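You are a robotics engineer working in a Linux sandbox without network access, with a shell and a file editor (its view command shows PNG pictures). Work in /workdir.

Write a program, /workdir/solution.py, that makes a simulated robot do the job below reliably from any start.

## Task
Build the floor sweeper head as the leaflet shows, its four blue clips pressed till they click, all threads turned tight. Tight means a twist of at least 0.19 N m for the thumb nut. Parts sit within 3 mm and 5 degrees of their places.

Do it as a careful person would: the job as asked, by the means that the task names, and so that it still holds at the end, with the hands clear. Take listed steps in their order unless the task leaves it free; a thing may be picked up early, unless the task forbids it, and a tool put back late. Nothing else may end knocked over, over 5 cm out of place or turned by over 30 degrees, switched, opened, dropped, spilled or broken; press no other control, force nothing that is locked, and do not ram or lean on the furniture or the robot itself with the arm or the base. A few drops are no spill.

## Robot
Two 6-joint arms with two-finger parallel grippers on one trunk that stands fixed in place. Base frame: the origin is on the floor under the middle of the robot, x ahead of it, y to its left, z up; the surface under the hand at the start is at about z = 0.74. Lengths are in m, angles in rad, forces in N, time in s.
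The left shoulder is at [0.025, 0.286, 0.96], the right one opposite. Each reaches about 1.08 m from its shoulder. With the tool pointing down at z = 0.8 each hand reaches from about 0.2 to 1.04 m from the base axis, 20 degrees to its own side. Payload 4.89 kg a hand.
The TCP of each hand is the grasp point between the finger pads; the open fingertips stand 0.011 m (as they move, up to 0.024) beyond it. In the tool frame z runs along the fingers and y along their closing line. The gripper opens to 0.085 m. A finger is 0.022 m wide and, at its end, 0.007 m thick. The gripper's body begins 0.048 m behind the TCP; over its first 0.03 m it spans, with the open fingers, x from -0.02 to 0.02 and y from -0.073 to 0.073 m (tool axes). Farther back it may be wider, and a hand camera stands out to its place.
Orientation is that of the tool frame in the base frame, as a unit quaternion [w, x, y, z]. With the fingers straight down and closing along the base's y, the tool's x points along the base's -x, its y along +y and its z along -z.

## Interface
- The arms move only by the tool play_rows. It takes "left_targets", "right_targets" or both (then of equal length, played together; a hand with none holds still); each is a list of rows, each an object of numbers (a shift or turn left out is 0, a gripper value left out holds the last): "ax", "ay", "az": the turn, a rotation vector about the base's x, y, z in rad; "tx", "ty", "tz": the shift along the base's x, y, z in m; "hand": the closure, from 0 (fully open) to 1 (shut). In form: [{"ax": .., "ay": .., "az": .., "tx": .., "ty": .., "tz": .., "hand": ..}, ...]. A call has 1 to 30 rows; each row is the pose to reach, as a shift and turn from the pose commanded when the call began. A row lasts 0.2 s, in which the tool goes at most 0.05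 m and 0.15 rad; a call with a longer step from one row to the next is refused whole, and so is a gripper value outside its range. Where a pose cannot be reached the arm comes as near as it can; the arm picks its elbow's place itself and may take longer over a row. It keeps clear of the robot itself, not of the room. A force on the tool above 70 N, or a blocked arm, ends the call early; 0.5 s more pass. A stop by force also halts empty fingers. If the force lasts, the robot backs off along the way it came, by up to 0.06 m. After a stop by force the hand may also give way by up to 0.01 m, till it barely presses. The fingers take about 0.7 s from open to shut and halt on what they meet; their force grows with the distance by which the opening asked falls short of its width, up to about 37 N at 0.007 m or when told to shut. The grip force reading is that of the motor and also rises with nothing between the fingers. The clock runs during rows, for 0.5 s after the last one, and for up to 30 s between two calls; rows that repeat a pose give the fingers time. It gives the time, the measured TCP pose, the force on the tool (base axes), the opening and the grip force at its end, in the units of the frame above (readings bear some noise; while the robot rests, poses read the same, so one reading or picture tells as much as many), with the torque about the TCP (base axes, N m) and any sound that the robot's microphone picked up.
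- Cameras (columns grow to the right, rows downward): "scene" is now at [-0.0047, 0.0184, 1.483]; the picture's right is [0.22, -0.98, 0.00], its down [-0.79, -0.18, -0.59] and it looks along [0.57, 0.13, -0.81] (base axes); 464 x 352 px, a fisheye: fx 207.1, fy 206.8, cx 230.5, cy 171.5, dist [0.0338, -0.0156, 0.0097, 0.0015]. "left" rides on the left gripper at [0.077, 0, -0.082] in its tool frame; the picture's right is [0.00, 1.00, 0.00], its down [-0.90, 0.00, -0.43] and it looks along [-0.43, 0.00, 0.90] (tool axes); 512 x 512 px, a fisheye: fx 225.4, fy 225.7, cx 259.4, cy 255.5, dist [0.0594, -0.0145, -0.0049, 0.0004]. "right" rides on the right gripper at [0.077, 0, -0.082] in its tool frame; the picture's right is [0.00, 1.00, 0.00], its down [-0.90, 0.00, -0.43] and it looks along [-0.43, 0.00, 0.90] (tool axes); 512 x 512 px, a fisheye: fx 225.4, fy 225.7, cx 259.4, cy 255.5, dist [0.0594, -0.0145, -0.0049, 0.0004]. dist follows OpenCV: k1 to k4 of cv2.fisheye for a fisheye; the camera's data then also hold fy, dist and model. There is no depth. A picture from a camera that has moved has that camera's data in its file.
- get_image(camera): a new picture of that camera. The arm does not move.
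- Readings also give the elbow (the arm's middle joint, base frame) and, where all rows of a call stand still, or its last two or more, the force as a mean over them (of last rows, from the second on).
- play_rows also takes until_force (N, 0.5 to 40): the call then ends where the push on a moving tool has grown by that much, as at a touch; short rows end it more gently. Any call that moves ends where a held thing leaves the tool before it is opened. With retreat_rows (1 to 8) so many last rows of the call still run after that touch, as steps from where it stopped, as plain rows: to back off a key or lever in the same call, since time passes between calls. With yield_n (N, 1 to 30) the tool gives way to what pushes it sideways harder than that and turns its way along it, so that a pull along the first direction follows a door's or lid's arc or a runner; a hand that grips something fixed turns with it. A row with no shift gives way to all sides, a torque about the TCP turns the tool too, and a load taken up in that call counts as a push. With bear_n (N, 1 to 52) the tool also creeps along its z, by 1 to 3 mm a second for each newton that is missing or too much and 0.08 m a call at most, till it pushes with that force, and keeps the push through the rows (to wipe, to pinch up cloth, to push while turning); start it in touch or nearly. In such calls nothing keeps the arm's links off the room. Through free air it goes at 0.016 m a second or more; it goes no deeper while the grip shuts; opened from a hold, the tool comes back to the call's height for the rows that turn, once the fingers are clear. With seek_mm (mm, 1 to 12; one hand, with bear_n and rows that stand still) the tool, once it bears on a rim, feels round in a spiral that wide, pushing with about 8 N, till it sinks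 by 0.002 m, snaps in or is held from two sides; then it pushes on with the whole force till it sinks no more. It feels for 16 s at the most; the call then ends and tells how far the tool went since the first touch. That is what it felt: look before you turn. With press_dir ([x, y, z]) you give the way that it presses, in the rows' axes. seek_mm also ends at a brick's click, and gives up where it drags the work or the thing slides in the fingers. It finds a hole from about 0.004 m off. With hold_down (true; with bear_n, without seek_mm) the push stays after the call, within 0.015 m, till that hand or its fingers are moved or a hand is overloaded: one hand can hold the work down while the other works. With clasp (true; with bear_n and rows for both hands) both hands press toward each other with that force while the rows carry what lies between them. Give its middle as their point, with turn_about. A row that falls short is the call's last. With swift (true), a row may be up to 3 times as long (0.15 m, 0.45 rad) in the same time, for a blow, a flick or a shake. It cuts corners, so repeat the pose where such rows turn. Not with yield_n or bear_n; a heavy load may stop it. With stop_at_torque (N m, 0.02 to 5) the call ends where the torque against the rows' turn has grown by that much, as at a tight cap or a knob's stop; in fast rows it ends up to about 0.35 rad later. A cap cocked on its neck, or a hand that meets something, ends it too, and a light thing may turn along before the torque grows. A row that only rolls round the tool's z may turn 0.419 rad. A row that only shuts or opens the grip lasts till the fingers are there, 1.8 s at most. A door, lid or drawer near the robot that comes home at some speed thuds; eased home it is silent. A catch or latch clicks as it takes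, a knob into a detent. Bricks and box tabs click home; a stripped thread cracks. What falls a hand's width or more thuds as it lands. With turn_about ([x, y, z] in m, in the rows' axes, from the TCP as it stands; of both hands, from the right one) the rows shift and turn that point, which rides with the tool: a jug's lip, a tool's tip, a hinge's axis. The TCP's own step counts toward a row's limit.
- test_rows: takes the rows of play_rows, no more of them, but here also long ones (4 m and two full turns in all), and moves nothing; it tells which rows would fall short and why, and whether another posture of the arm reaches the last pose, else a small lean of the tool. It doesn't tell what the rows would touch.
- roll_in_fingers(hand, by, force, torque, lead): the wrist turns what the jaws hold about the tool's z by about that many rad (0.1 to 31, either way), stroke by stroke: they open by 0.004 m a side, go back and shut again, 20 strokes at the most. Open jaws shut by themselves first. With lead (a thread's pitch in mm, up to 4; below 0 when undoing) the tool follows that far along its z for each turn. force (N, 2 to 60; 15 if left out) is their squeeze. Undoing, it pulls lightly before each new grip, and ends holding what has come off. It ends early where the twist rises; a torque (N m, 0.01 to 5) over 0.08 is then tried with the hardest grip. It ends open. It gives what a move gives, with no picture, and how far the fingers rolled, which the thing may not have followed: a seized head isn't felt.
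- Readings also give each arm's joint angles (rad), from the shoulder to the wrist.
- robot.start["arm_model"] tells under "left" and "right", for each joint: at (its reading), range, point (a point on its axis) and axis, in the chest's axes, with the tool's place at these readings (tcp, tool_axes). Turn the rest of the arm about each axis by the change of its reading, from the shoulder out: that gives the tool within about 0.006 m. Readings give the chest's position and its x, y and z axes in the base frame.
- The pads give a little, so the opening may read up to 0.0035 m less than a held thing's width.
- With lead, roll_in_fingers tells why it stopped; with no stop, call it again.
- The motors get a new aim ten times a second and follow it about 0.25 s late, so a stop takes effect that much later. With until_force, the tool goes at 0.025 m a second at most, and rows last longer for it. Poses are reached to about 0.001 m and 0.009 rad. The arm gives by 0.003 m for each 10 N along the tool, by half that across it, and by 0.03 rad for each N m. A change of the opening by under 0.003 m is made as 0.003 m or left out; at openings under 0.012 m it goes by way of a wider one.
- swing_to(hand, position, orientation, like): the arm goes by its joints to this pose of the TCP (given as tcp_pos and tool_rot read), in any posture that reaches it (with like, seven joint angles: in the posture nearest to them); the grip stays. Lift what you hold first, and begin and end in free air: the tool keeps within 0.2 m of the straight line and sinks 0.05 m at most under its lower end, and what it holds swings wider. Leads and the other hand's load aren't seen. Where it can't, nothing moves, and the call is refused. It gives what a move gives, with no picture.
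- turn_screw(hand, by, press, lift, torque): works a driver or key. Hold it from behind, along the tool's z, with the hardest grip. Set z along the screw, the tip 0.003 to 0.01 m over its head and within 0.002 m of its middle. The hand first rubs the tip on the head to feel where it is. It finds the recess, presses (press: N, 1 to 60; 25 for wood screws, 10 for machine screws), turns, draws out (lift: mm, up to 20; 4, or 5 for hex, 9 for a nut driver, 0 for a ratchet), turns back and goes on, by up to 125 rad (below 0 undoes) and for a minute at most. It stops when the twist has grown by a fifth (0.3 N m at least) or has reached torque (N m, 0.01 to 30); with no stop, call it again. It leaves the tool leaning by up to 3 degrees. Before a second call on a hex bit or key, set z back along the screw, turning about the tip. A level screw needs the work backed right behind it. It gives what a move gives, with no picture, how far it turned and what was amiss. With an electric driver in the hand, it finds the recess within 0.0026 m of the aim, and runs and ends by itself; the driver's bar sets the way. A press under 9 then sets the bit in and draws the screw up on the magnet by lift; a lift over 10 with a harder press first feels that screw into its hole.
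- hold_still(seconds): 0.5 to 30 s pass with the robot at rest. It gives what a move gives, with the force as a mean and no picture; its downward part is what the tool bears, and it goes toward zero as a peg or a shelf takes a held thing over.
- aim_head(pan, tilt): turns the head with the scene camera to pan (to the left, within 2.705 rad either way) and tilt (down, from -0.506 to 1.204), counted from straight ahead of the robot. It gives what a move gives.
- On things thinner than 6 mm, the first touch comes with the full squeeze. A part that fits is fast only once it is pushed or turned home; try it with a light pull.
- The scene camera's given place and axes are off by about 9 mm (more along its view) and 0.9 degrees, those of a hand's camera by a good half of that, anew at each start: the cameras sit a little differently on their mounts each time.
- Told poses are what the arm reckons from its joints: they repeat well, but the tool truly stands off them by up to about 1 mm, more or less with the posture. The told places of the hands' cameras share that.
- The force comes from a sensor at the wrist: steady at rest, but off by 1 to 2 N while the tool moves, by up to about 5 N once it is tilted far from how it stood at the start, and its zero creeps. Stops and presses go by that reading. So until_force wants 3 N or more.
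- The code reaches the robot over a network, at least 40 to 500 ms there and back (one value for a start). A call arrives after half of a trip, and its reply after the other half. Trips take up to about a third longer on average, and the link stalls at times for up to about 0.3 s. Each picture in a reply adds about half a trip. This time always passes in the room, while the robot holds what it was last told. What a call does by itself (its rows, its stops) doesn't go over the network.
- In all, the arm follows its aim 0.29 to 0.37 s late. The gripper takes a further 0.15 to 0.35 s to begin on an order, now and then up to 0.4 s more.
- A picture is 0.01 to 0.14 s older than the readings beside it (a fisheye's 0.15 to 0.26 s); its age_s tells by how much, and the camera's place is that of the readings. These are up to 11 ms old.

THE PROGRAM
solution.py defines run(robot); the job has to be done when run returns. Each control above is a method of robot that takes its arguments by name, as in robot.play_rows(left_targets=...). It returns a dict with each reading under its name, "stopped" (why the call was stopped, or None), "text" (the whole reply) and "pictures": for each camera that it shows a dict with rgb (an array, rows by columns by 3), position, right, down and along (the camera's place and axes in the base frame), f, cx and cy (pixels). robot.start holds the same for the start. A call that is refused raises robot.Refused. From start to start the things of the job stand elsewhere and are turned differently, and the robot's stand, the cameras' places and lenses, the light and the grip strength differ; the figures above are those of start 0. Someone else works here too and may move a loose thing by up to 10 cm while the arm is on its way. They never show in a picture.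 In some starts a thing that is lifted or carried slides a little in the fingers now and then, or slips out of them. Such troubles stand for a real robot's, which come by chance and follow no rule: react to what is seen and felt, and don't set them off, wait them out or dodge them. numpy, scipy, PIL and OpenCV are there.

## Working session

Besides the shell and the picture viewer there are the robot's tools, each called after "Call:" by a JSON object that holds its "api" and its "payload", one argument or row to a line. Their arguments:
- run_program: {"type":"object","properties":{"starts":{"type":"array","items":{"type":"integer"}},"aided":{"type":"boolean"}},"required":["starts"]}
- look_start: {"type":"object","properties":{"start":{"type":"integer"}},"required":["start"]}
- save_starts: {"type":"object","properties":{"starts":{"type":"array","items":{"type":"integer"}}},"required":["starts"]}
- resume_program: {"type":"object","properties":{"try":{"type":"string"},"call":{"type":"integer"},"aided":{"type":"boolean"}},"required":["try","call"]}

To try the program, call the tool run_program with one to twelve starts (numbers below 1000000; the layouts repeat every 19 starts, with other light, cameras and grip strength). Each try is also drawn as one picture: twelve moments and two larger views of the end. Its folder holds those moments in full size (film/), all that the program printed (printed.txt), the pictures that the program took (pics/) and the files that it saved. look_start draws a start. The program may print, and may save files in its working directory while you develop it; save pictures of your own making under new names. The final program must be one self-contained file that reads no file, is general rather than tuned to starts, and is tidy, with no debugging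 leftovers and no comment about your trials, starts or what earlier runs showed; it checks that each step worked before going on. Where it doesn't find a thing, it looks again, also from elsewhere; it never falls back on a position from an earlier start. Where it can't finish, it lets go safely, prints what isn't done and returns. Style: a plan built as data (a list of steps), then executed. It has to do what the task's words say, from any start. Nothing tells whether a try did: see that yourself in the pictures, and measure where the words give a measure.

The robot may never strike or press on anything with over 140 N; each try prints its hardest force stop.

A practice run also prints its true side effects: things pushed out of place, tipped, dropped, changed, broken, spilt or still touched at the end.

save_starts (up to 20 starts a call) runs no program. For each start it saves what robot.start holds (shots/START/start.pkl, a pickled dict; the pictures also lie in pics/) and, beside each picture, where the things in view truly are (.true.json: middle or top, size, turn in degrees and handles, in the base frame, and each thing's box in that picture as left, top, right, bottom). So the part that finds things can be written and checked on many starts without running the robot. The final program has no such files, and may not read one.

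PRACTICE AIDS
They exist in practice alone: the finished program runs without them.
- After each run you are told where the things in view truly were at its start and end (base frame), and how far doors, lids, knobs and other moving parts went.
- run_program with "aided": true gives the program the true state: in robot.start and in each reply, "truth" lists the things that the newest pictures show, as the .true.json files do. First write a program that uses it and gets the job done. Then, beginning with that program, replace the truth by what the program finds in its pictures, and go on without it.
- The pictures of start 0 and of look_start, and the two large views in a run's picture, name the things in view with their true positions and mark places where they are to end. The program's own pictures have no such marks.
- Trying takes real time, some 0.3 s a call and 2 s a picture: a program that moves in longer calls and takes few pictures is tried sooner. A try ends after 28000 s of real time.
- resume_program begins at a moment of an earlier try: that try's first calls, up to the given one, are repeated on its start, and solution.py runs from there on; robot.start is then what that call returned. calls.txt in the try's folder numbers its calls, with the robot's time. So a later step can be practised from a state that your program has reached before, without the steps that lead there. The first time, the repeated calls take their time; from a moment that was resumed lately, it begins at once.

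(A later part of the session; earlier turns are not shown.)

View /workdir/tmp/a.png

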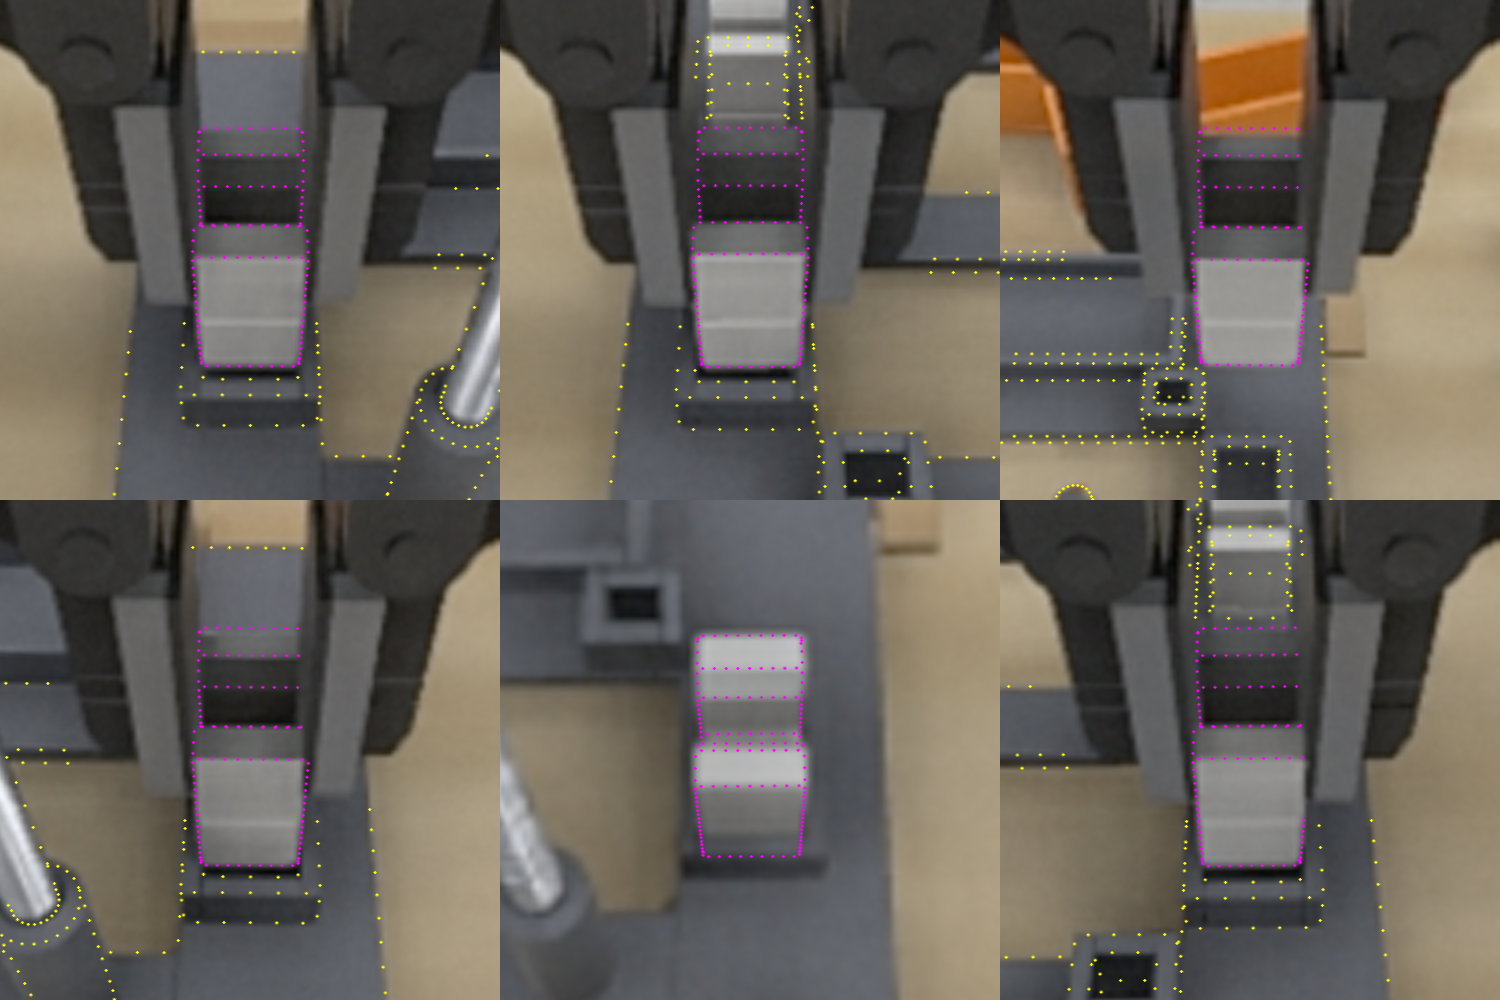

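```bash
cd /workdir && wc -l src/*.py && cat dev.json
```

```text
  177 src/10_geom.py
   87 src/20_models.py
   79 src/25_gripper.py
  167 src/30_view.py
  121 src/40_arm.py
   72 src/50_chassis.py
  157 src/55_find.py
  123 src/60_plan.py
   23 src/65_steps.py
  222 src/70_job.py
   87 src/95_dev.py
 1315 total
{"stop": 6}
```

```bash
cd /workdir && cat src/00*.py src/10_geom.py src/20_models.py
```

```text
import functools
import itertools
from dataclasses import dataclass, field

import cv2
import numpy as np
from scipy import ndimage
from scipy.optimize import least_squares
from scipy.spatial import ConvexHull
from scipy.spatial.transform import Rotation

MM = 0.001
DEG = np.pi / 180
X, Y, Z = np.eye(3)


# ---------------------------------------------------------------- poses (4 x 4 matrices)

def pose(shift=(0, 0, 0), turn=(0, 0, 0)):
    """A pose from a shift and a rotation vector or matrix."""
    T = np.eye(4)
    T[:3, :3] = turn if np.ndim(turn) == 2 else Rotation.from_rotvec(turn).as_matrix()
    T[:3, 3] = shift
    return T


def inverse(T):
    return pose(-T[:3, :3].T @ T[:3, 3], T[:3, :3].T)


def place(T, points):
    return np.asarray(points) @ T[:3, :3].T + T[:3, 3]


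def shifted(T, shift):
    return pose(T[:3, 3] + shift, T[:3, :3])


def nudged(T, step):
    """T shifted by step[:3] and turned about its own origin by step[3:], both in the outer axes."""
    return pose(T[:3, 3] + step[:3], Rotation.from_rotvec(step[3:]).as_matrix() @ T[:3, :3])


def between(A, B):
    """The step that nudges A to B."""
    return np.r_[B[:3, 3] - A[:3, 3], Rotation.from_matrix(B[:3, :3] @ A[:3, :3].T).as_rotvec()]


def norm(v):
    return np.linalg.norm(v, axis=-1)


def unit(v):
    return v / np.maximum(norm(v), 1e-12)[..., None]


def heading(T):
    return np.arctan2(T[1, 0], T[0, 0])


# ---------------------------------------------------------------- shapes (unions of convex pieces, given in mm)

def box(x, y, z):
    """Corners of a box; each argument is a range, or a width about 0."""
    spans = [s if np.ndim(s) else (-s / 2, s / 2) for s in (x, y, z)]
    return np.array(list(itertools.product(*spans)), float)


def prism(outline, y):
    """An outline in x and z, drawn out along y."""
    return np.array([(x, side, z) for x, z in outline for side in (-y / 2, y / 2)], float)


def rod(diameter, z, x=0.0, y=0.0, sides=24):
    a = np.arange(sides) * 2 * np.pi / sides
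    return np.array([(x + diameter / 2 * np.cos(t), y + diameter / 2 * np.sin(t), h) for t in a for h in z])


def frame(x, y, inner_x, inner_y, wall, z):
    """Four walls round a rectangular opening."""
    a, b = inner_x / 2, inner_y / 2
    walls = [box((a, a + wall), 2 * (b + wall), z), box((-a - wall, -a), 2 * (b + wall), z),
             box(2 * a, (b, b + wall), z), box(2 * a, (-b - wall, -b), z)]
    return [w + (x, y, 0) for w in walls]


def mirrored(pieces, *axes):
    for axis in axes:
        pieces = pieces + [p * (1 - 2 * axis) for p in pieces]
    return pieces


class Shape:
    """A solid with sample points on its edges. Rings (x, y, z, diameter) are the rims of upright holes."""

    def __init__(self, pieces, rings=(), spacing=2.0):
        self.pieces = [np.asarray(p, float) * MM for p in pieces]
        self.corners = np.vstack(self.pieces)
        self.low, self.high = self.corners.min(0), self.corners.max(0)
        self.middle = (self.low + self.high) / 2
        self.radius = norm(self.corners - self.middle).max()
        planes, samples = [], []
        for piece in self.pieces:
            equations = ConvexHull(piece).equations
            faces = equations[np.unique(np.round(equations, 5) + 0.0, axis=0, return_index=True)[1]]
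            planes.append(faces)
            samples += self._edges(piece, faces, spacing * MM)
        self.planes = np.vstack(planes)
        self.starts = np.cumsum([0] + [len(p) for p in planes[:-1]])
        samples = self._creases(np.array(samples))
        for x, y, z, diameter in rings:
            for t in np.linspace(0, 2 * np.pi, max(12, int(diameter * 4 / spacing)), endpoint=False):
                out = np.array([np.cos(t), np.sin(t), 0])
                samples.append([(np.array([x, y, z]) + out * diameter / 2) * MM, np.cross(Z, out), Z, -out, Z])
        self.points, self.along, self.face_a, self.face_b, self.outward = np.array(samples).transpose(1, 0, 2)
        self.smooth = np.sum(self.face_a * self.face_b, 1) > 0.9

    @staticmethod
    def _edges(piece, faces, spacing):
        on = np.abs(piece @ faces[:, :3].T + faces[:, 3]) < 1e-7
        samples = []
        for i, j in np.argwhere(np.triu(on.T.astype(int) @ on == 2, 1)):
            a, b = piece[on[:, i] & on[:, j]]
            count = max(1, round(norm(b - a) / spacing))
            samples += [[a + (b - a) * (k + 0.5) / count, unit(b - a), faces[i, :3], faces[j, :3]]
                        for k in range(count)]
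        return samples

    def _creases(self, samples):
        """Keeps the edge samples that are edges of the union too, each with a direction into free air."""
        point, _, a, b = samples.transpose(1, 0, 2)
        ways = np.array([unit(a + b), unit(a - b), unit(b - a)])
        free = np.array([self.distance(point + 0.1 * MM * way) > 0 for way in ways])
        keep = np.flatnonzero(free.all(0) | (free.sum(0) == 1))
        keep = keep[np.unique(np.round(point[keep], 5), axis=0, return_index=True)[1]]
        return [[*samples[i], ways[free[:, i].argmax(), i]] for i in keep]

    def distance(self, points):
        """A lower bound of each point's distance from the solid; below 0 inside."""
        heights = points @ self.planes[:, :3].T + self.planes[:, 3]
        return np.maximum.reduceat(heights, self.starts, axis=1).min(1)

    def cast(self, eye, rays, margin=0.0):
        """How far each unit ray from the eye goes before it meets the solid, grown by margin."""
        depth = np.full(len(rays), np.inf)
        ahead = np.maximum(rays @ (self.middle - eye), 0)
        near = np.sum((self.middle - eye) ** 2) - ahead ** 2 < (self.radius + 2 * margin + MM) ** 2
        if near.any():
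            drop = rays[near].astype(np.float32) @ -self.planes[:, :3].T.astype(np.float32)
            drop[np.abs(drop) < 1e-9] = 1e-9
            t = (self.planes[:, :3] @ eye + self.planes[:, 3] - margin).astype(np.float32) / drop
            enter = np.maximum(np.maximum.reduceat(np.where(drop > 0, t, 0), self.starts, axis=1), 0)
            leave = np.minimum.reduceat(np.where(drop < 0, t, np.inf), self.starts, axis=1)
            depth[near] = np.where(enter < leave, enter, np.inf).min(1)
        return depth

    def hides(self, points, eye, margin=0.0):
        return self.cast(eye, unit(points - eye), margin) < norm(points - eye)


def clearance(moving, solids, enough=15 * MM):
    """The least distance between two lists of (shape, pose)s, below 0 where they overlap, and at most enough."""
    least = enough
    for (a, A), (b, B) in itertools.product(moving, solids):
        if norm(place(A, a.middle) - place(B, b.middle)) < a.radius + b.radius + least:
            for points, solid in ((place(inverse(B) @ A, a.points), b), (place(inverse(A) @ B, b.points), a)):
                points = points[np.all((points > solid.low - enough) & (points < solid.high + enough), 1)]
                least = solid.distance(points).min(initial=least)
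    return least


def lowest(solids):
    return min(place(T, shape.corners)[:, 2].min() for shape, T in solids)


def highest(solids):
    return max(place(T, shape.corners)[:, 2].max() for shape, T in solids)


# ---------------------------------------------------------------- the kit
# Every shape stands on z = 0 as it does in the finished head, with y along the rollers.

ALONG_Y = Rotation.from_rotvec(X * np.pi / 2).as_matrix()

PLATE_PIECES = (mirrored([box(200, (69, 100), (0, 4))], Y) + mirrored([box((46, 100), 138, (0, 4))], X)
                + [box(16, 138, (0, 4))])
PLATE = Shape(PLATE_PIECES, spacing=5)
CHASSIS = Shape(PLATE_PIECES
                + mirrored(frame(27.25, 80, 23.2, 15.2, 2.6, (4, 14)) + frame(53.3, 62, 7, 9, 2.7, (4, 14)), X, Y)
                + mirrored(frame(78.85, 0, 29.3, 121.3, 2.7, (4, 13)), X)
                + mirrored([rod(10.5, (4, 36.5), 0, 55), rod(5.6, (36.5, 82), 0, 55)], Y), spacing=4)
BLOCK = Shape([box(22, 14, (0, 11.3))]
              + mirrored([prism([(3.4, 11.3), (11, 11.3), (11, 26), (6, 26), (3.4, 22.6)], 14)], X), spacing=1.5)
CLIP = Shape([box(29, 16, (7, 16)), box(5.6, 12, (0, 7))]
             + mirrored([prism([(11.6, 7), (14.5, 7), (14.5, 0), (13, 0), (11.6, 2.2)], 14)], X), spacing=1.5)
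ROLLER = Shape([rod(35, (-68, 68)) @ ALONG_Y + (0, 0, 17.5), rod(5, (-86, 86)) @ ALONG_Y + (0, 0, 17.5)], spacing=3)
COMB = Shape([box(8, 132, (18, 30)), box(2, 103, (4, 18))] + mirrored([box(6, (58, 66), (0, 18))], Y), spacing=2.5)
BIN = Shape([box(28, 120, (0, 3))] + frame(0, 0, 22.2, 114.2, 2.9, (3, 28)), spacing=3)
HOOD = Shape([box(200, 200, (0, 43)), box(31, 152, (43, 57))], [(0, y, 57, 7) for y in (-55, 55)], spacing=5)
BRACKET = Shape([box(26, 140, (0, 6)), rod(25.9, (6, 48))], [(0, -55, 6, 7), (0, 55, 6, 7), (0, 0, 48, 19)], spacing=3)
NUT = Shape([rod(25.7, (0, 15), sides=24)], [(0, 0, 15, 6.4)], spacing=1.5)

# The workplace, in the chassis's frame: the board with its holders, and the room that the leaflet's stand may take.
TABLE_Z = -10 * MM
TABLE = Shape([box(1200, 1600, (-60, -10))], spacing=400)
BOARD = Shape([box((-115, 215), 880, (-10, 0))], spacing=20)
HOLDERS = Shape([box(20, 10, (0, 27)) + (x, -235 + y, 0) for x in (-75, -5) for y in (-77, 77)]
                + [box(15, 17, (0, 8)) + (x, -235 + y, 0) for x in (60, 105) for y in (-62, 62)], spacing=4)
LEAFLET = Shape([prism([(226, -10), (420, -10), (420, 290), (350, 290)], 475) - (0, 17, 0)], spacing=15)

# Colours, relative to the white table.
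WOOD, WHITE = (0.74, 0.61, 0.49), (1.0, 1.0, 1.0)
BLUE, GREEN, ORANGE, RED = (0.27, 0.46, 0.89), (0.36, 0.74, 0.46), (0.78, 0.38, 0.11), (0.82, 0.28, 0.25)
PALETTE = [WOOD, WHITE, BLUE, GREEN, ORANGE, RED]
WHITE_LEVEL = 180.0

UPRIGHT, ON_HEAD, ON_SIDE, ON_FACE = (0, 0, 0), (0, np.pi, 0), (0, np.pi / 2, 0), (np.pi / 2, 0, 0)


@dataclass(eq=False)
class Kind:
    """A kind of part. Its sites are where it can be gripped: the closing line, the point between the fingertips
    and the width there, in mm, the best first. Its rests are the ways it can lie."""
    name: str
    number: int
    shape: Shape
    colour: tuple
    brightness: tuple = (0.1, 2.0)
    rests: tuple = (UPRIGHT,)
    sites: list = field(default_factory=list)


@dataclass(eq=False)
class Thing:
    kind: Kind
    pose: np.ndarray

    @property
    def solid(self):
        return self.kind.shape, self.pose

    @property
    def middle(self):
        return place(self.pose, self.kind.shape.middle)


ANY_REST = (UPRIGHT, ON_SIDE, ON_FACE, ON_HEAD)
STATIONS = (0, -16, 16, -32, 32)
BASE = Kind("chassis", 1, CHASSIS, WHITE, (0.0, 0.62))
BEARING_BLOCK = Kind("bearing block", 4, BLOCK, WHITE, (0.5, 2.0), ANY_REST,
                     [(X, (0, 0, 13), 22), (Y, (0, 0, 13), 14), (Z, (0, 0, 13), 26)])
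BRUSH_ROLLER = Kind("brush roller", 2, ROLLER, WHITE, (0.0, 0.38), sites=[(X, (0, y, 11), 35) for y in STATIONS])
BEARING_CLIP = Kind("bearing clip", 4, CLIP, BLUE, rests=ANY_REST,
                    sites=[(X, (0, 0, 7), 29), (Y, (0, 0, 8), 16), (Z, (0, 0, 8), 16)])
ROLLER_COMB = Kind("roller comb", 2, COMB, GREEN, rests=(UPRIGHT, ON_SIDE, ON_HEAD),
                   sites=[(X, (0, y, 22), 8) for y in STATIONS])
DUST_BOX = Kind("dust box", 2, BIN, ORANGE, rests=(UPRIGHT, ON_SIDE, ON_HEAD),
                sites=[(X, (x, y, 13), 2.9) for y in STATIONS for x in (-12.55, 12.55)])
SWEEPER_HOOD = Kind("hood", 1, HOOD, RED, sites=[(X, (0, 0, 45), 31)])
POLE_BRACKET = Kind("pole bracket", 1, BRACKET, WHITE, (0.1, 2.0), (UPRIGHT, ON_SIDE),
                    [(X, (0, y, 1.5), 26) for y in (0, -16, 16)])
THUMB_NUT = Kind("thumb nut", 2, NUT, WHITE, (0.0, 0.36), (UPRIGHT, ON_SIDE),
                 [((np.cos(a), np.sin(a), 0), (0, 0, 5), 25.7) for a in np.arange(8) * np.pi / 8])
LARGEST_FIRST = [SWEEPER_HOOD, BRUSH_ROLLER, DUST_BOX, ROLLER_COMB, POLE_BRACKET, BEARING_CLIP, THUMB_NUT, BEARING_BLOCK]cat: 'src/00*.py': No such file or directory
```

```bash
cd /workdir && cat src/25_gripper.py src/30_view.py src/40_arm.py
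```

```text
# ---------------------------------------------------------------- the gripper and the arm

FULL_GAP = 85.1 * MM
DOWN = np.diag([-1.0, 1.0, -1.0])
LENS = np.array([77.5, 0.0, -82.0]) * MM


def tip_reach(gap):
    """How far the fingertips stand beyond the TCP at this opening."""
    return np.sqrt((57.5 * MM) ** 2 - (gap / 2 - 5.7 * MM) ** 2) - 33.2 * MM


def link(joints, radius, width):
    """The hull of round joints at (y, z) in the fingers' plane."""
    ring = [(radius * np.cos(t), radius * np.sin(t)) for t in np.arange(0.5, 8) * np.pi / 4]
    return np.array([(x, y + dy, z + dz) for y, z in joints for dy, dz in ring for x in (-width / 2, width / 2)])


def hull(points):
    return points[ConvexHull(points).vertices]


@functools.lru_cache(maxsize=None)
def gripper_shape(gap_mm, whole):
    g, tip = gap_mm / 2, tip_reach(gap_mm * MM) / MM
    swing = 0.8 * (1 - gap_mm * MM / FULL_GAP) - 0.13
    knuckle, heel = (30.6 + 31.8 * np.cos(swing), -83.5 + 31.8 * np.sin(swing)), (g + 25.5, tip - 51)
    pieces = mirrored([box(22, (g, g + 7), (tip - 38, tip)), box(15, (g + 7, g + 14), (tip - 42, tip - 5)),
                       hull(link([(g + 8, tip - 44.5), heel], 6.5, 27)), hull(link([heel, knuckle], 7, 27)),
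                       hull(link([(13.2, -77.5), (g + 8, tip - 44.5)], 6.5, 39))], Y)
    pieces += [prism([(-20, -48), (20, -48), (24, -80), (-24, -80)], 60), rod(84, (-150, -76), sides=12)]
    if whole:
        pieces += [box((-58, -28), 50, (-135, -73)), box((40, 100), 44, (-120, -74)), rod(100, (-300, -150), sides=12)]
    return Shape(pieces, spacing=5)


def gripper(gap, whole=True):
    """The gripper in the tool's frame; whole adds the camera and the wrist."""
    return gripper_shape(max(1, round(gap / MM)), whole)


class Linkage:
    """Kinematics of one arm with its elbow up, as if it were the left one; side -1 mirrors it."""
    UPPER, FORE, OFFSET, WRIST, HAND = 0.425, 0.3922, 0.134, 0.0997, 0.2419
    LOW = np.array([-2.9, -1.6, 0.22, -1.1, 0.4, -2.95])
    HIGH = np.array([2.9, 1.9, 2.75, 4.7, np.pi - 0.4, 2.95])

    def __init__(self, side, base):
        self.mirror = np.diag([1.0, side, 1.0, 1.0])
        self.base = np.array(base) * (1, side, 1)

    def tool(self, joints):
        pan, lift, elbow, pitch, lean, roll = joints
        plane = Rotation.from_euler("Z", -pan).as_matrix()
        turn = plane @ Rotation.from_euler("YXZ", [lift + elbow - pitch, lean - np.pi / 2, roll]).as_matrix()
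        reach = [(self.UPPER, lift), (self.FORE, lift + elbow), (self.WRIST, lift + elbow - pitch + np.pi / 2)]
        wrist = sum(length * np.array([np.sin(a), 0, np.cos(a)]) for length, a in reach) - self.OFFSET * Y
        return self.mirror @ pose(self.base + plane @ wrist - self.HAND * turn[:, 2], turn @ DOWN) @ self.mirror

    def joints(self, T, slack=0.0):
        """The joint angles for a tool pose, or None where it is out of comfortable reach."""
        T = self.mirror @ T @ self.mirror
        wrist = T[:3, 3] - self.HAND * T[:3, 2] - self.base
        span = norm(wrist[:2])
        if span < 1.5 * self.OFFSET:
            return None
        pan = -np.arctan2(wrist[1], wrist[0]) - np.arcsin(self.OFFSET / span)
        back = Rotation.from_euler("Z", pan).as_matrix()
        turn = back @ T[:3, :3] @ DOWN
        slope, roll = np.arctan2(turn[0, 2], turn[2, 2]), np.arctan2(turn[1, 0], turn[1, 1])
        lean = -np.arcsin(np.clip(turn[1, 2], -1, 1))
        ahead, _, up = back @ wrist - self.WRIST * np.array([np.cos(slope), 0, -np.sin(slope)])
        bend = (ahead ** 2 + up ** 2 - self.UPPER ** 2 - self.FORE ** 2) / (2 * self.UPPER * self.FORE)
        elbow = np.arccos(np.clip(bend, -1, 1))
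        lift = np.arctan2(ahead, up) - np.arctan2(self.FORE * np.sin(elbow), self.UPPER + self.FORE * np.cos(elbow))
        joints = np.array([pan, lift, elbow, lift + elbow - slope, lean + np.pi / 2, roll])
        return joints if np.all((joints > self.LOW - slack) & (joints < self.HIGH + slack)) else None


# ---------------------------------------------------------------- pictures, and fitting shapes to them

class View:
    """A fisheye picture with the pose of its camera."""

    def __init__(self, picture, mount=np.eye(4), white=1.0):
        axes = np.column_stack([picture["right"], picture["down"], picture["along"]])
        self.told = pose(picture["position"], Rotation.from_matrix(axes).as_matrix())
        self.pose = self.told @ mount
        self.focal = np.array([picture["f"], picture["fy"]])
        self.centre = np.array([picture["cx"], picture["cy"]])
        self.bend = np.r_[1.0, picture["dist"]]
        self.rgb = (picture["rgb"] / white).astype(np.float32)
        self.blockers = []
        self.picture, self.white = picture, white  # DEV

    @property
    def eye(self):
        return self.pose[:3, 3]

    def project(self, points):
        p = (points - self.eye) @ self.pose[:3, :3]
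        off = np.maximum(np.hypot(p[..., 0], p[..., 1]), 1e-12)
        angle = np.arctan2(off, p[..., 2])
        radius = np.minimum(angle, 1.6) * np.polyval(self.bend[::-1], np.minimum(angle, 1.6) ** 2)
        return self.centre + self.focal * p[..., :2] * (radius / off)[..., None]

    def rays(self, pixels):
        p = (np.asarray(pixels) - self.centre) / self.focal
        table = np.linspace(0, 1.6, 400)
        angle = np.interp(norm(p), table * np.polyval(self.bend[::-1], table ** 2), table)[..., None]
        return np.concatenate([unit(p) * np.sin(angle), np.cos(angle)], -1) @ self.pose[:3, :3].T

    def on_level(self, pixels, z):
        rays = self.rays(pixels)
        return self.eye + rays * ((z - self.eye[2]) / np.minimum(rays[..., 2:], -1e-3))

    def covers(self, pixels):
        return norm(pixels - self.centre) < 245

    def sample(self, image, pixels):
        pixels = pixels.astype(np.float32)
        return cv2.remap(image, pixels[..., 0], pixels[..., 1], cv2.INTER_LINEAR, borderMode=cv2.BORDER_REPLICATE)

    def clear(self, points, others=(), margin=0.7 * MM):
        """Which points are in the picture and hidden neither by the fingers nor by the other (shape, pose)s."""
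        seen = self.covers(self.project(points))
        for shape, T in itertools.chain(self.blockers, others):
            back = inverse(T)
            seen[seen] = ~shape.hides(place(back, points[seen]), place(back, self.eye), margin)
        return seen

    def coarse_rays(self):
        height, width = self.rgb.shape[:2]
        return self.rays(np.stack(np.meshgrid(np.arange(0.5, width, 2), np.arange(0.5, height, 2)), -1))

    def depth(self, solids, margin=0.0):
        """A picture of the distances to the nearest of these (shape, pose)s."""
        rays = self.coarse_rays.reshape(-1, 3)
        depth = np.full(len(rays), 9.0)
        for shape, T in solids:
            depth = np.minimum(depth, shape.cast(place(inverse(T), self.eye), rays @ T[:3, :3], margin))
        return depth.reshape(self.coarse_rays.shape[:2]).astype(np.float32).repeat(2, 0).repeat(2, 1)

    def open_area(self):
        """A picture that is 1 where neither the gripper nor the lens's rim blocks the sight."""
        inside = self.covers(np.indices(self.rgb.shape[:2]).transpose(1, 2, 0)[..., ::-1])
        return (inside & (self.depth(self.blockers, 2.5 * MM) > 1)).astype(np.float32)

    def shades(self):
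        """For each pixel, the nearest hue of the palette and the brightness relative to the table's."""
        rgb = cv2.GaussianBlur(self.rgb, (0, 0), 0.7) / WHITE_LEVEL
        hue, light = (rgb @ unit(np.array(PALETTE, np.float32)).T).argmax(2), rgb.max(2)
        hue[(light < 0.1) | (light < 0.33) & (hue == PALETTE.index(WOOD))] = PALETTE.index(WHITE)
        return hue, light

    def shows(self, kind):
        """Where the picture has the kind's colour."""
        hue, light = self.shades
        return (hue == PALETTE.index(kind.colour)) & (light >= kind.brightness[0]) & (light <= kind.brightness[1])


def visible_edges(view, shape, T, others=()):
    """Indices of the shape's edge samples that show in the view."""
    eye = place(inverse(T), view.eye)
    sight = unit(eye - shape.points)
    a, b = np.sum(shape.face_a * sight, 1), np.sum(shape.face_b * sight, 1)
    shows = np.where(shape.smooth, a * b < 0, True) & (np.abs(np.sum(shape.along * sight, 1)) < 0.97)
    index = np.flatnonzero(shows)
    index = index[~shape.hides(shape.points[index] + 0.15 * MM * shape.outward[index], eye)]
    return index[view.clear(place(T, shape.points[index]), others)]


def edge_normals(view, points, along):
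    """Pixels of edge points, the edges' normals there, and how far a shift of a point moves it along that normal."""
    pixels = view.project(points)
    slopes = (view.project(points[:, None] + 1e-5 * np.eye(3)) - pixels[:, None]) / 1e-5
    normals = unit(np.einsum("ki,kij->kj", along, slopes)) @ np.array([[0, 1], [-1, 0]])
    return pixels, normals, np.einsum("kij,kj->ki", slopes, normals)


def nearest_edges(view, pixels, normals, reach):
    """Along each normal, the offset in pixels and the strength of the likeliest colour edge."""
    step = 0.5
    offsets = np.arange(-np.ceil(2 * reach) - 4, np.ceil(2 * reach) + 5) * step
    lines = pixels[:, None] + offsets[:, None] * normals[:, None]
    sideways = 1.2 * normals[:, None, ::-1] * (1, -1)
    colours = sum(view.sample(view.rgb, lines + k * sideways) for k in (-1, 0, 1)) / 3
    slope = norm(ndimage.gaussian_filter1d(colours, 1.0, axis=1, order=1))[:, 3:-3] / step
    left, middle, right = slope[:, :-2], slope[:, 1:-1], slope[:, 2:]
    offsets = offsets[4:-4]
    merit = np.where((middle >= left) & (middle > right), np.sqrt(middle) * np.exp(-(offsets / reach) ** 2), 0)
    best = (np.arange(len(pixels)), merit.argmax(1))
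    curve = np.minimum(left[best] - 2 * middle[best] + right[best], -1e-6)
    fine = np.clip((left[best] - right[best]) / curve / 2, -1, 1) * step
    return offsets[best[1]] + fine, np.where(merit[best] > 0, middle[best], 0)


def firmness(shift, turn):
    """Information matrix of a pose that is known to these shifts and turns along the outer axes."""
    return np.diag(1 / np.r_[np.broadcast_to(shift, 3), np.broadcast_to(turn, 3)] ** 2)


@dataclass
class Fit:
    pose: np.ndarray
    support: float
    count: int
    information: np.ndarray

    @property
    def evidence(self):
        return self.count * (self.support - 0.2)


def fit_edges(views, shape, T, prior, others=(), reaches=(6, 4, 3, 2, 1.5, 1.5), anchor=None):
    """Moves the pose T till the shape's edges lie on the pictures' edges; prior ties it to the anchor."""
    anchor = T if anchor is None else anchor
    support, count, information = 0.0, 0, prior
    for reach in reaches:
        rows, offsets, strengths = [], [], []
        for view in views:
            index = visible_edges(view, shape, T, others)
            if len(index):
                points = place(T, shape.points[index])
                pixels, normals, slopes = edge_normals(view, points, shape.along[index] @ T[:3, :3].T)
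                offset, strength = nearest_edges(view, pixels, normals, reach)
                rows.append(np.hstack([slopes, np.cross(points - T[:3, 3], slopes)]))
                offsets.append(offset)
                strengths.append(strength)
        if not rows:
            break
        rows, offsets, strengths = np.vstack(rows), np.concatenate(offsets), np.concatenate(strengths)
        trust = strengths ** 2 / (strengths ** 2 + 10.0 ** 2)
        step, drift = np.zeros(6), between(anchor, T)
        for scale in np.array([1.0, 0.5, 0.3, 0.25]) * reach:
            weights = trust / (1 + ((offsets - rows @ step) / scale) ** 2) ** 2
            information = (rows.T * weights) @ rows + prior
            step = np.linalg.solve(information, (rows.T * weights) @ offsets - prior @ drift)
        T = nudged(T, step)
        support, count = np.mean(trust * np.exp(-((offsets - rows @ step) / 0.8) ** 2)), len(rows)
    return Fit(T, support, count, information)


# ---------------------------------------------------------------- moving and sensing

class Trouble(Exception):
    """A try at a step went wrong; the step can be tried anew."""


def upright_tool(position, yaw=0.0, pitch=0.0):
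    """A tool pose with the fingers down, turned by yaw and then pitched away from its camera."""
    return pose(position, Rotation.from_euler("ZY", [yaw, -pitch]).as_matrix() @ DOWN)


class Arm:
    """One arm with its gripper and camera. `aim` is the pose last commanded, `pose` the one measured, and `held`
    the thing in the fingers, with its pose in the tool's frame."""

    def __init__(self, robot, readings, name):
        self.robot, self.readings, self.name = robot, readings, name
        self.side = 1 if name == "left" else -1
        self.base = np.array(readings["chest position"]) + robot.start["arm_model"][name]["point"][0]
        self.linkage = Linkage(self.side, self.base)
        self.aim = self.pose
        self.mount = np.eye(4)
        self.white = np.ones(3)
        self.held = None

    def reading(self, key):
        return self.readings[f"{self.name}_{key}"]

    @property
    def pose(self):
        return pose(self.reading("tcp_pos"), Rotation.from_quat(np.roll(self.reading("tool_rot"), -1)).as_matrix())

    @property
    def gap(self):
        return self.reading("finger_gap")

    @property
    def force(self):
        return np.array(self.reading("force"))

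    def reaches(self, *poses):
        return all(self.linkage.joints(T) is not None for T in poses)

    def play(self, poses, gap=None, **options):
        """Runs through the poses, a row each, and tells why it stopped early, if it did."""
        for first in range(0, len(poses), 20):
            batch = poses[first:first + 20]
            rows = [dict(zip(("tx", "ty", "tz", "ax", "ay", "az"), between(self.aim, T).tolist())) for T in batch]
            if gap is not None:
                rows[0]["hand"] = float(np.clip(1 - gap / FULL_GAP, 0, 1))
            reply = self.robot.play_rows(**{f"{self.name}_targets": rows}, **options)
            self.readings.update(reply)
            TRACE_CALL(self, reply)
            self.aim = self.pose if reply["stopped"] or "bear_n" in options else batch[-1]
            if reply["stopped"]:
                return reply["stopped"]
        return None

    def settle(self):
        """Draws the aim toward the measured pose, in free air and at rest, so that the two do not drift apart."""
        miss = between(self.aim, self.pose)
        self.aim = nudged(self.aim, miss if norm(miss[:3]) > 1.2 * MM else miss / 2)
        return miss

    def line(self, T, stride=0.045):
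        """Poses on the straight way to T."""
        step = between(self.aim, T)
        count = int(max(norm(step[:3]) / stride, norm(step[3:]) / 0.14)) + 1
        return [nudged(self.aim, step * (k + 1) / count) for k in range(count)]

    def follow(self, poses, gap=None):
        """Moves through free air and comes to rest."""
        stopped = self.play(poses + poses[-1:], gap)
        miss = self.settle()
        if stopped or norm(miss[:3]) > 12 * MM or norm(miss[3:]) > 3 * DEG:
            raise Trouble(f"the {self.name} hand fell short of its aim ({stopped})")

    def move(self, T, gap=None, stride=0.045):
        self.follow(self.line(T, stride), gap)

    def feel(self, T, force=4.0, gap=None):
        """Goes straight to T, but only till a push of this many newtons; tells whether it met one."""
        start, step = self.aim, between(self.aim, T)
        stopped = self.play(self.line(T), gap, until_force=force)
        if stopped and "as much as was asked" not in stopped:
            raise Trouble(f"the {self.name} hand was {stopped}")
        if stopped:
            self.aim = nudged(start, step * (between(start, self.pose)[:3] @ step[:3]) / (step[:3] @ step[:3]))
        return bool(stopped)

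    def route(self, start, goal, height):
        """Poses on the way by the joints, with the TCP no lower than height between rising and sinking."""
        ends = [shifted(T, Z * max(0.0, height - T[2, 3])) for T in (start, goal)]
        first, last = (self.linkage.joints(T, slack=0.15) for T in ends)
        if first is None or last is None:
            return None
        floor = min(T[2, 3] for T in ends)
        way = [self.linkage.tool(first + (last - first) * f) for f in np.linspace(0, 1, 40)]
        way = [start] + [shifted(T, Z * max(0.0, floor - T[2, 3])) for T in way] + [goal]
        steps = np.array([between(A, B) for A, B in zip(way, way[1:])])
        clock = np.r_[0, np.cumsum(np.maximum(norm(steps[:, :3]) / 0.045, norm(steps[:, 3:]) / 0.135) + 1e-9)]
        corners = clock[[0, 1, -2, -1]]
        ticks = [t for a, b in zip(corners, corners[1:]) if b - a > 0.02 for t in np.linspace(a, b, int(b - a) + 2)[1:]]
        legs = np.minimum(np.searchsorted(clock, ticks) - 1, len(steps) - 1)
        poses = [nudged(way[i], steps[i] * (t - clock[i]) / (clock[i + 1] - clock[i])) for i, t in zip(legs, ticks)]
        return poses[:-1] + [goal]

    def grip(self, gap):
        self.play([self.aim], gap)

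    def solids(self, T, gap=None):
        """The gripper and what it holds, with the tool at T."""
        held = [(self.held.kind.shape, T @ self.held.pose)] if self.held else []
        return [(gripper(self.gap if gap is None else gap), T)] + held

    def look(self):
        view = View(self.robot.get_image(camera=self.name)["pictures"][self.name], self.mount, self.white)
        view.blockers = [(gripper(self.gap, whole=False), self.pose)]
        return view
```

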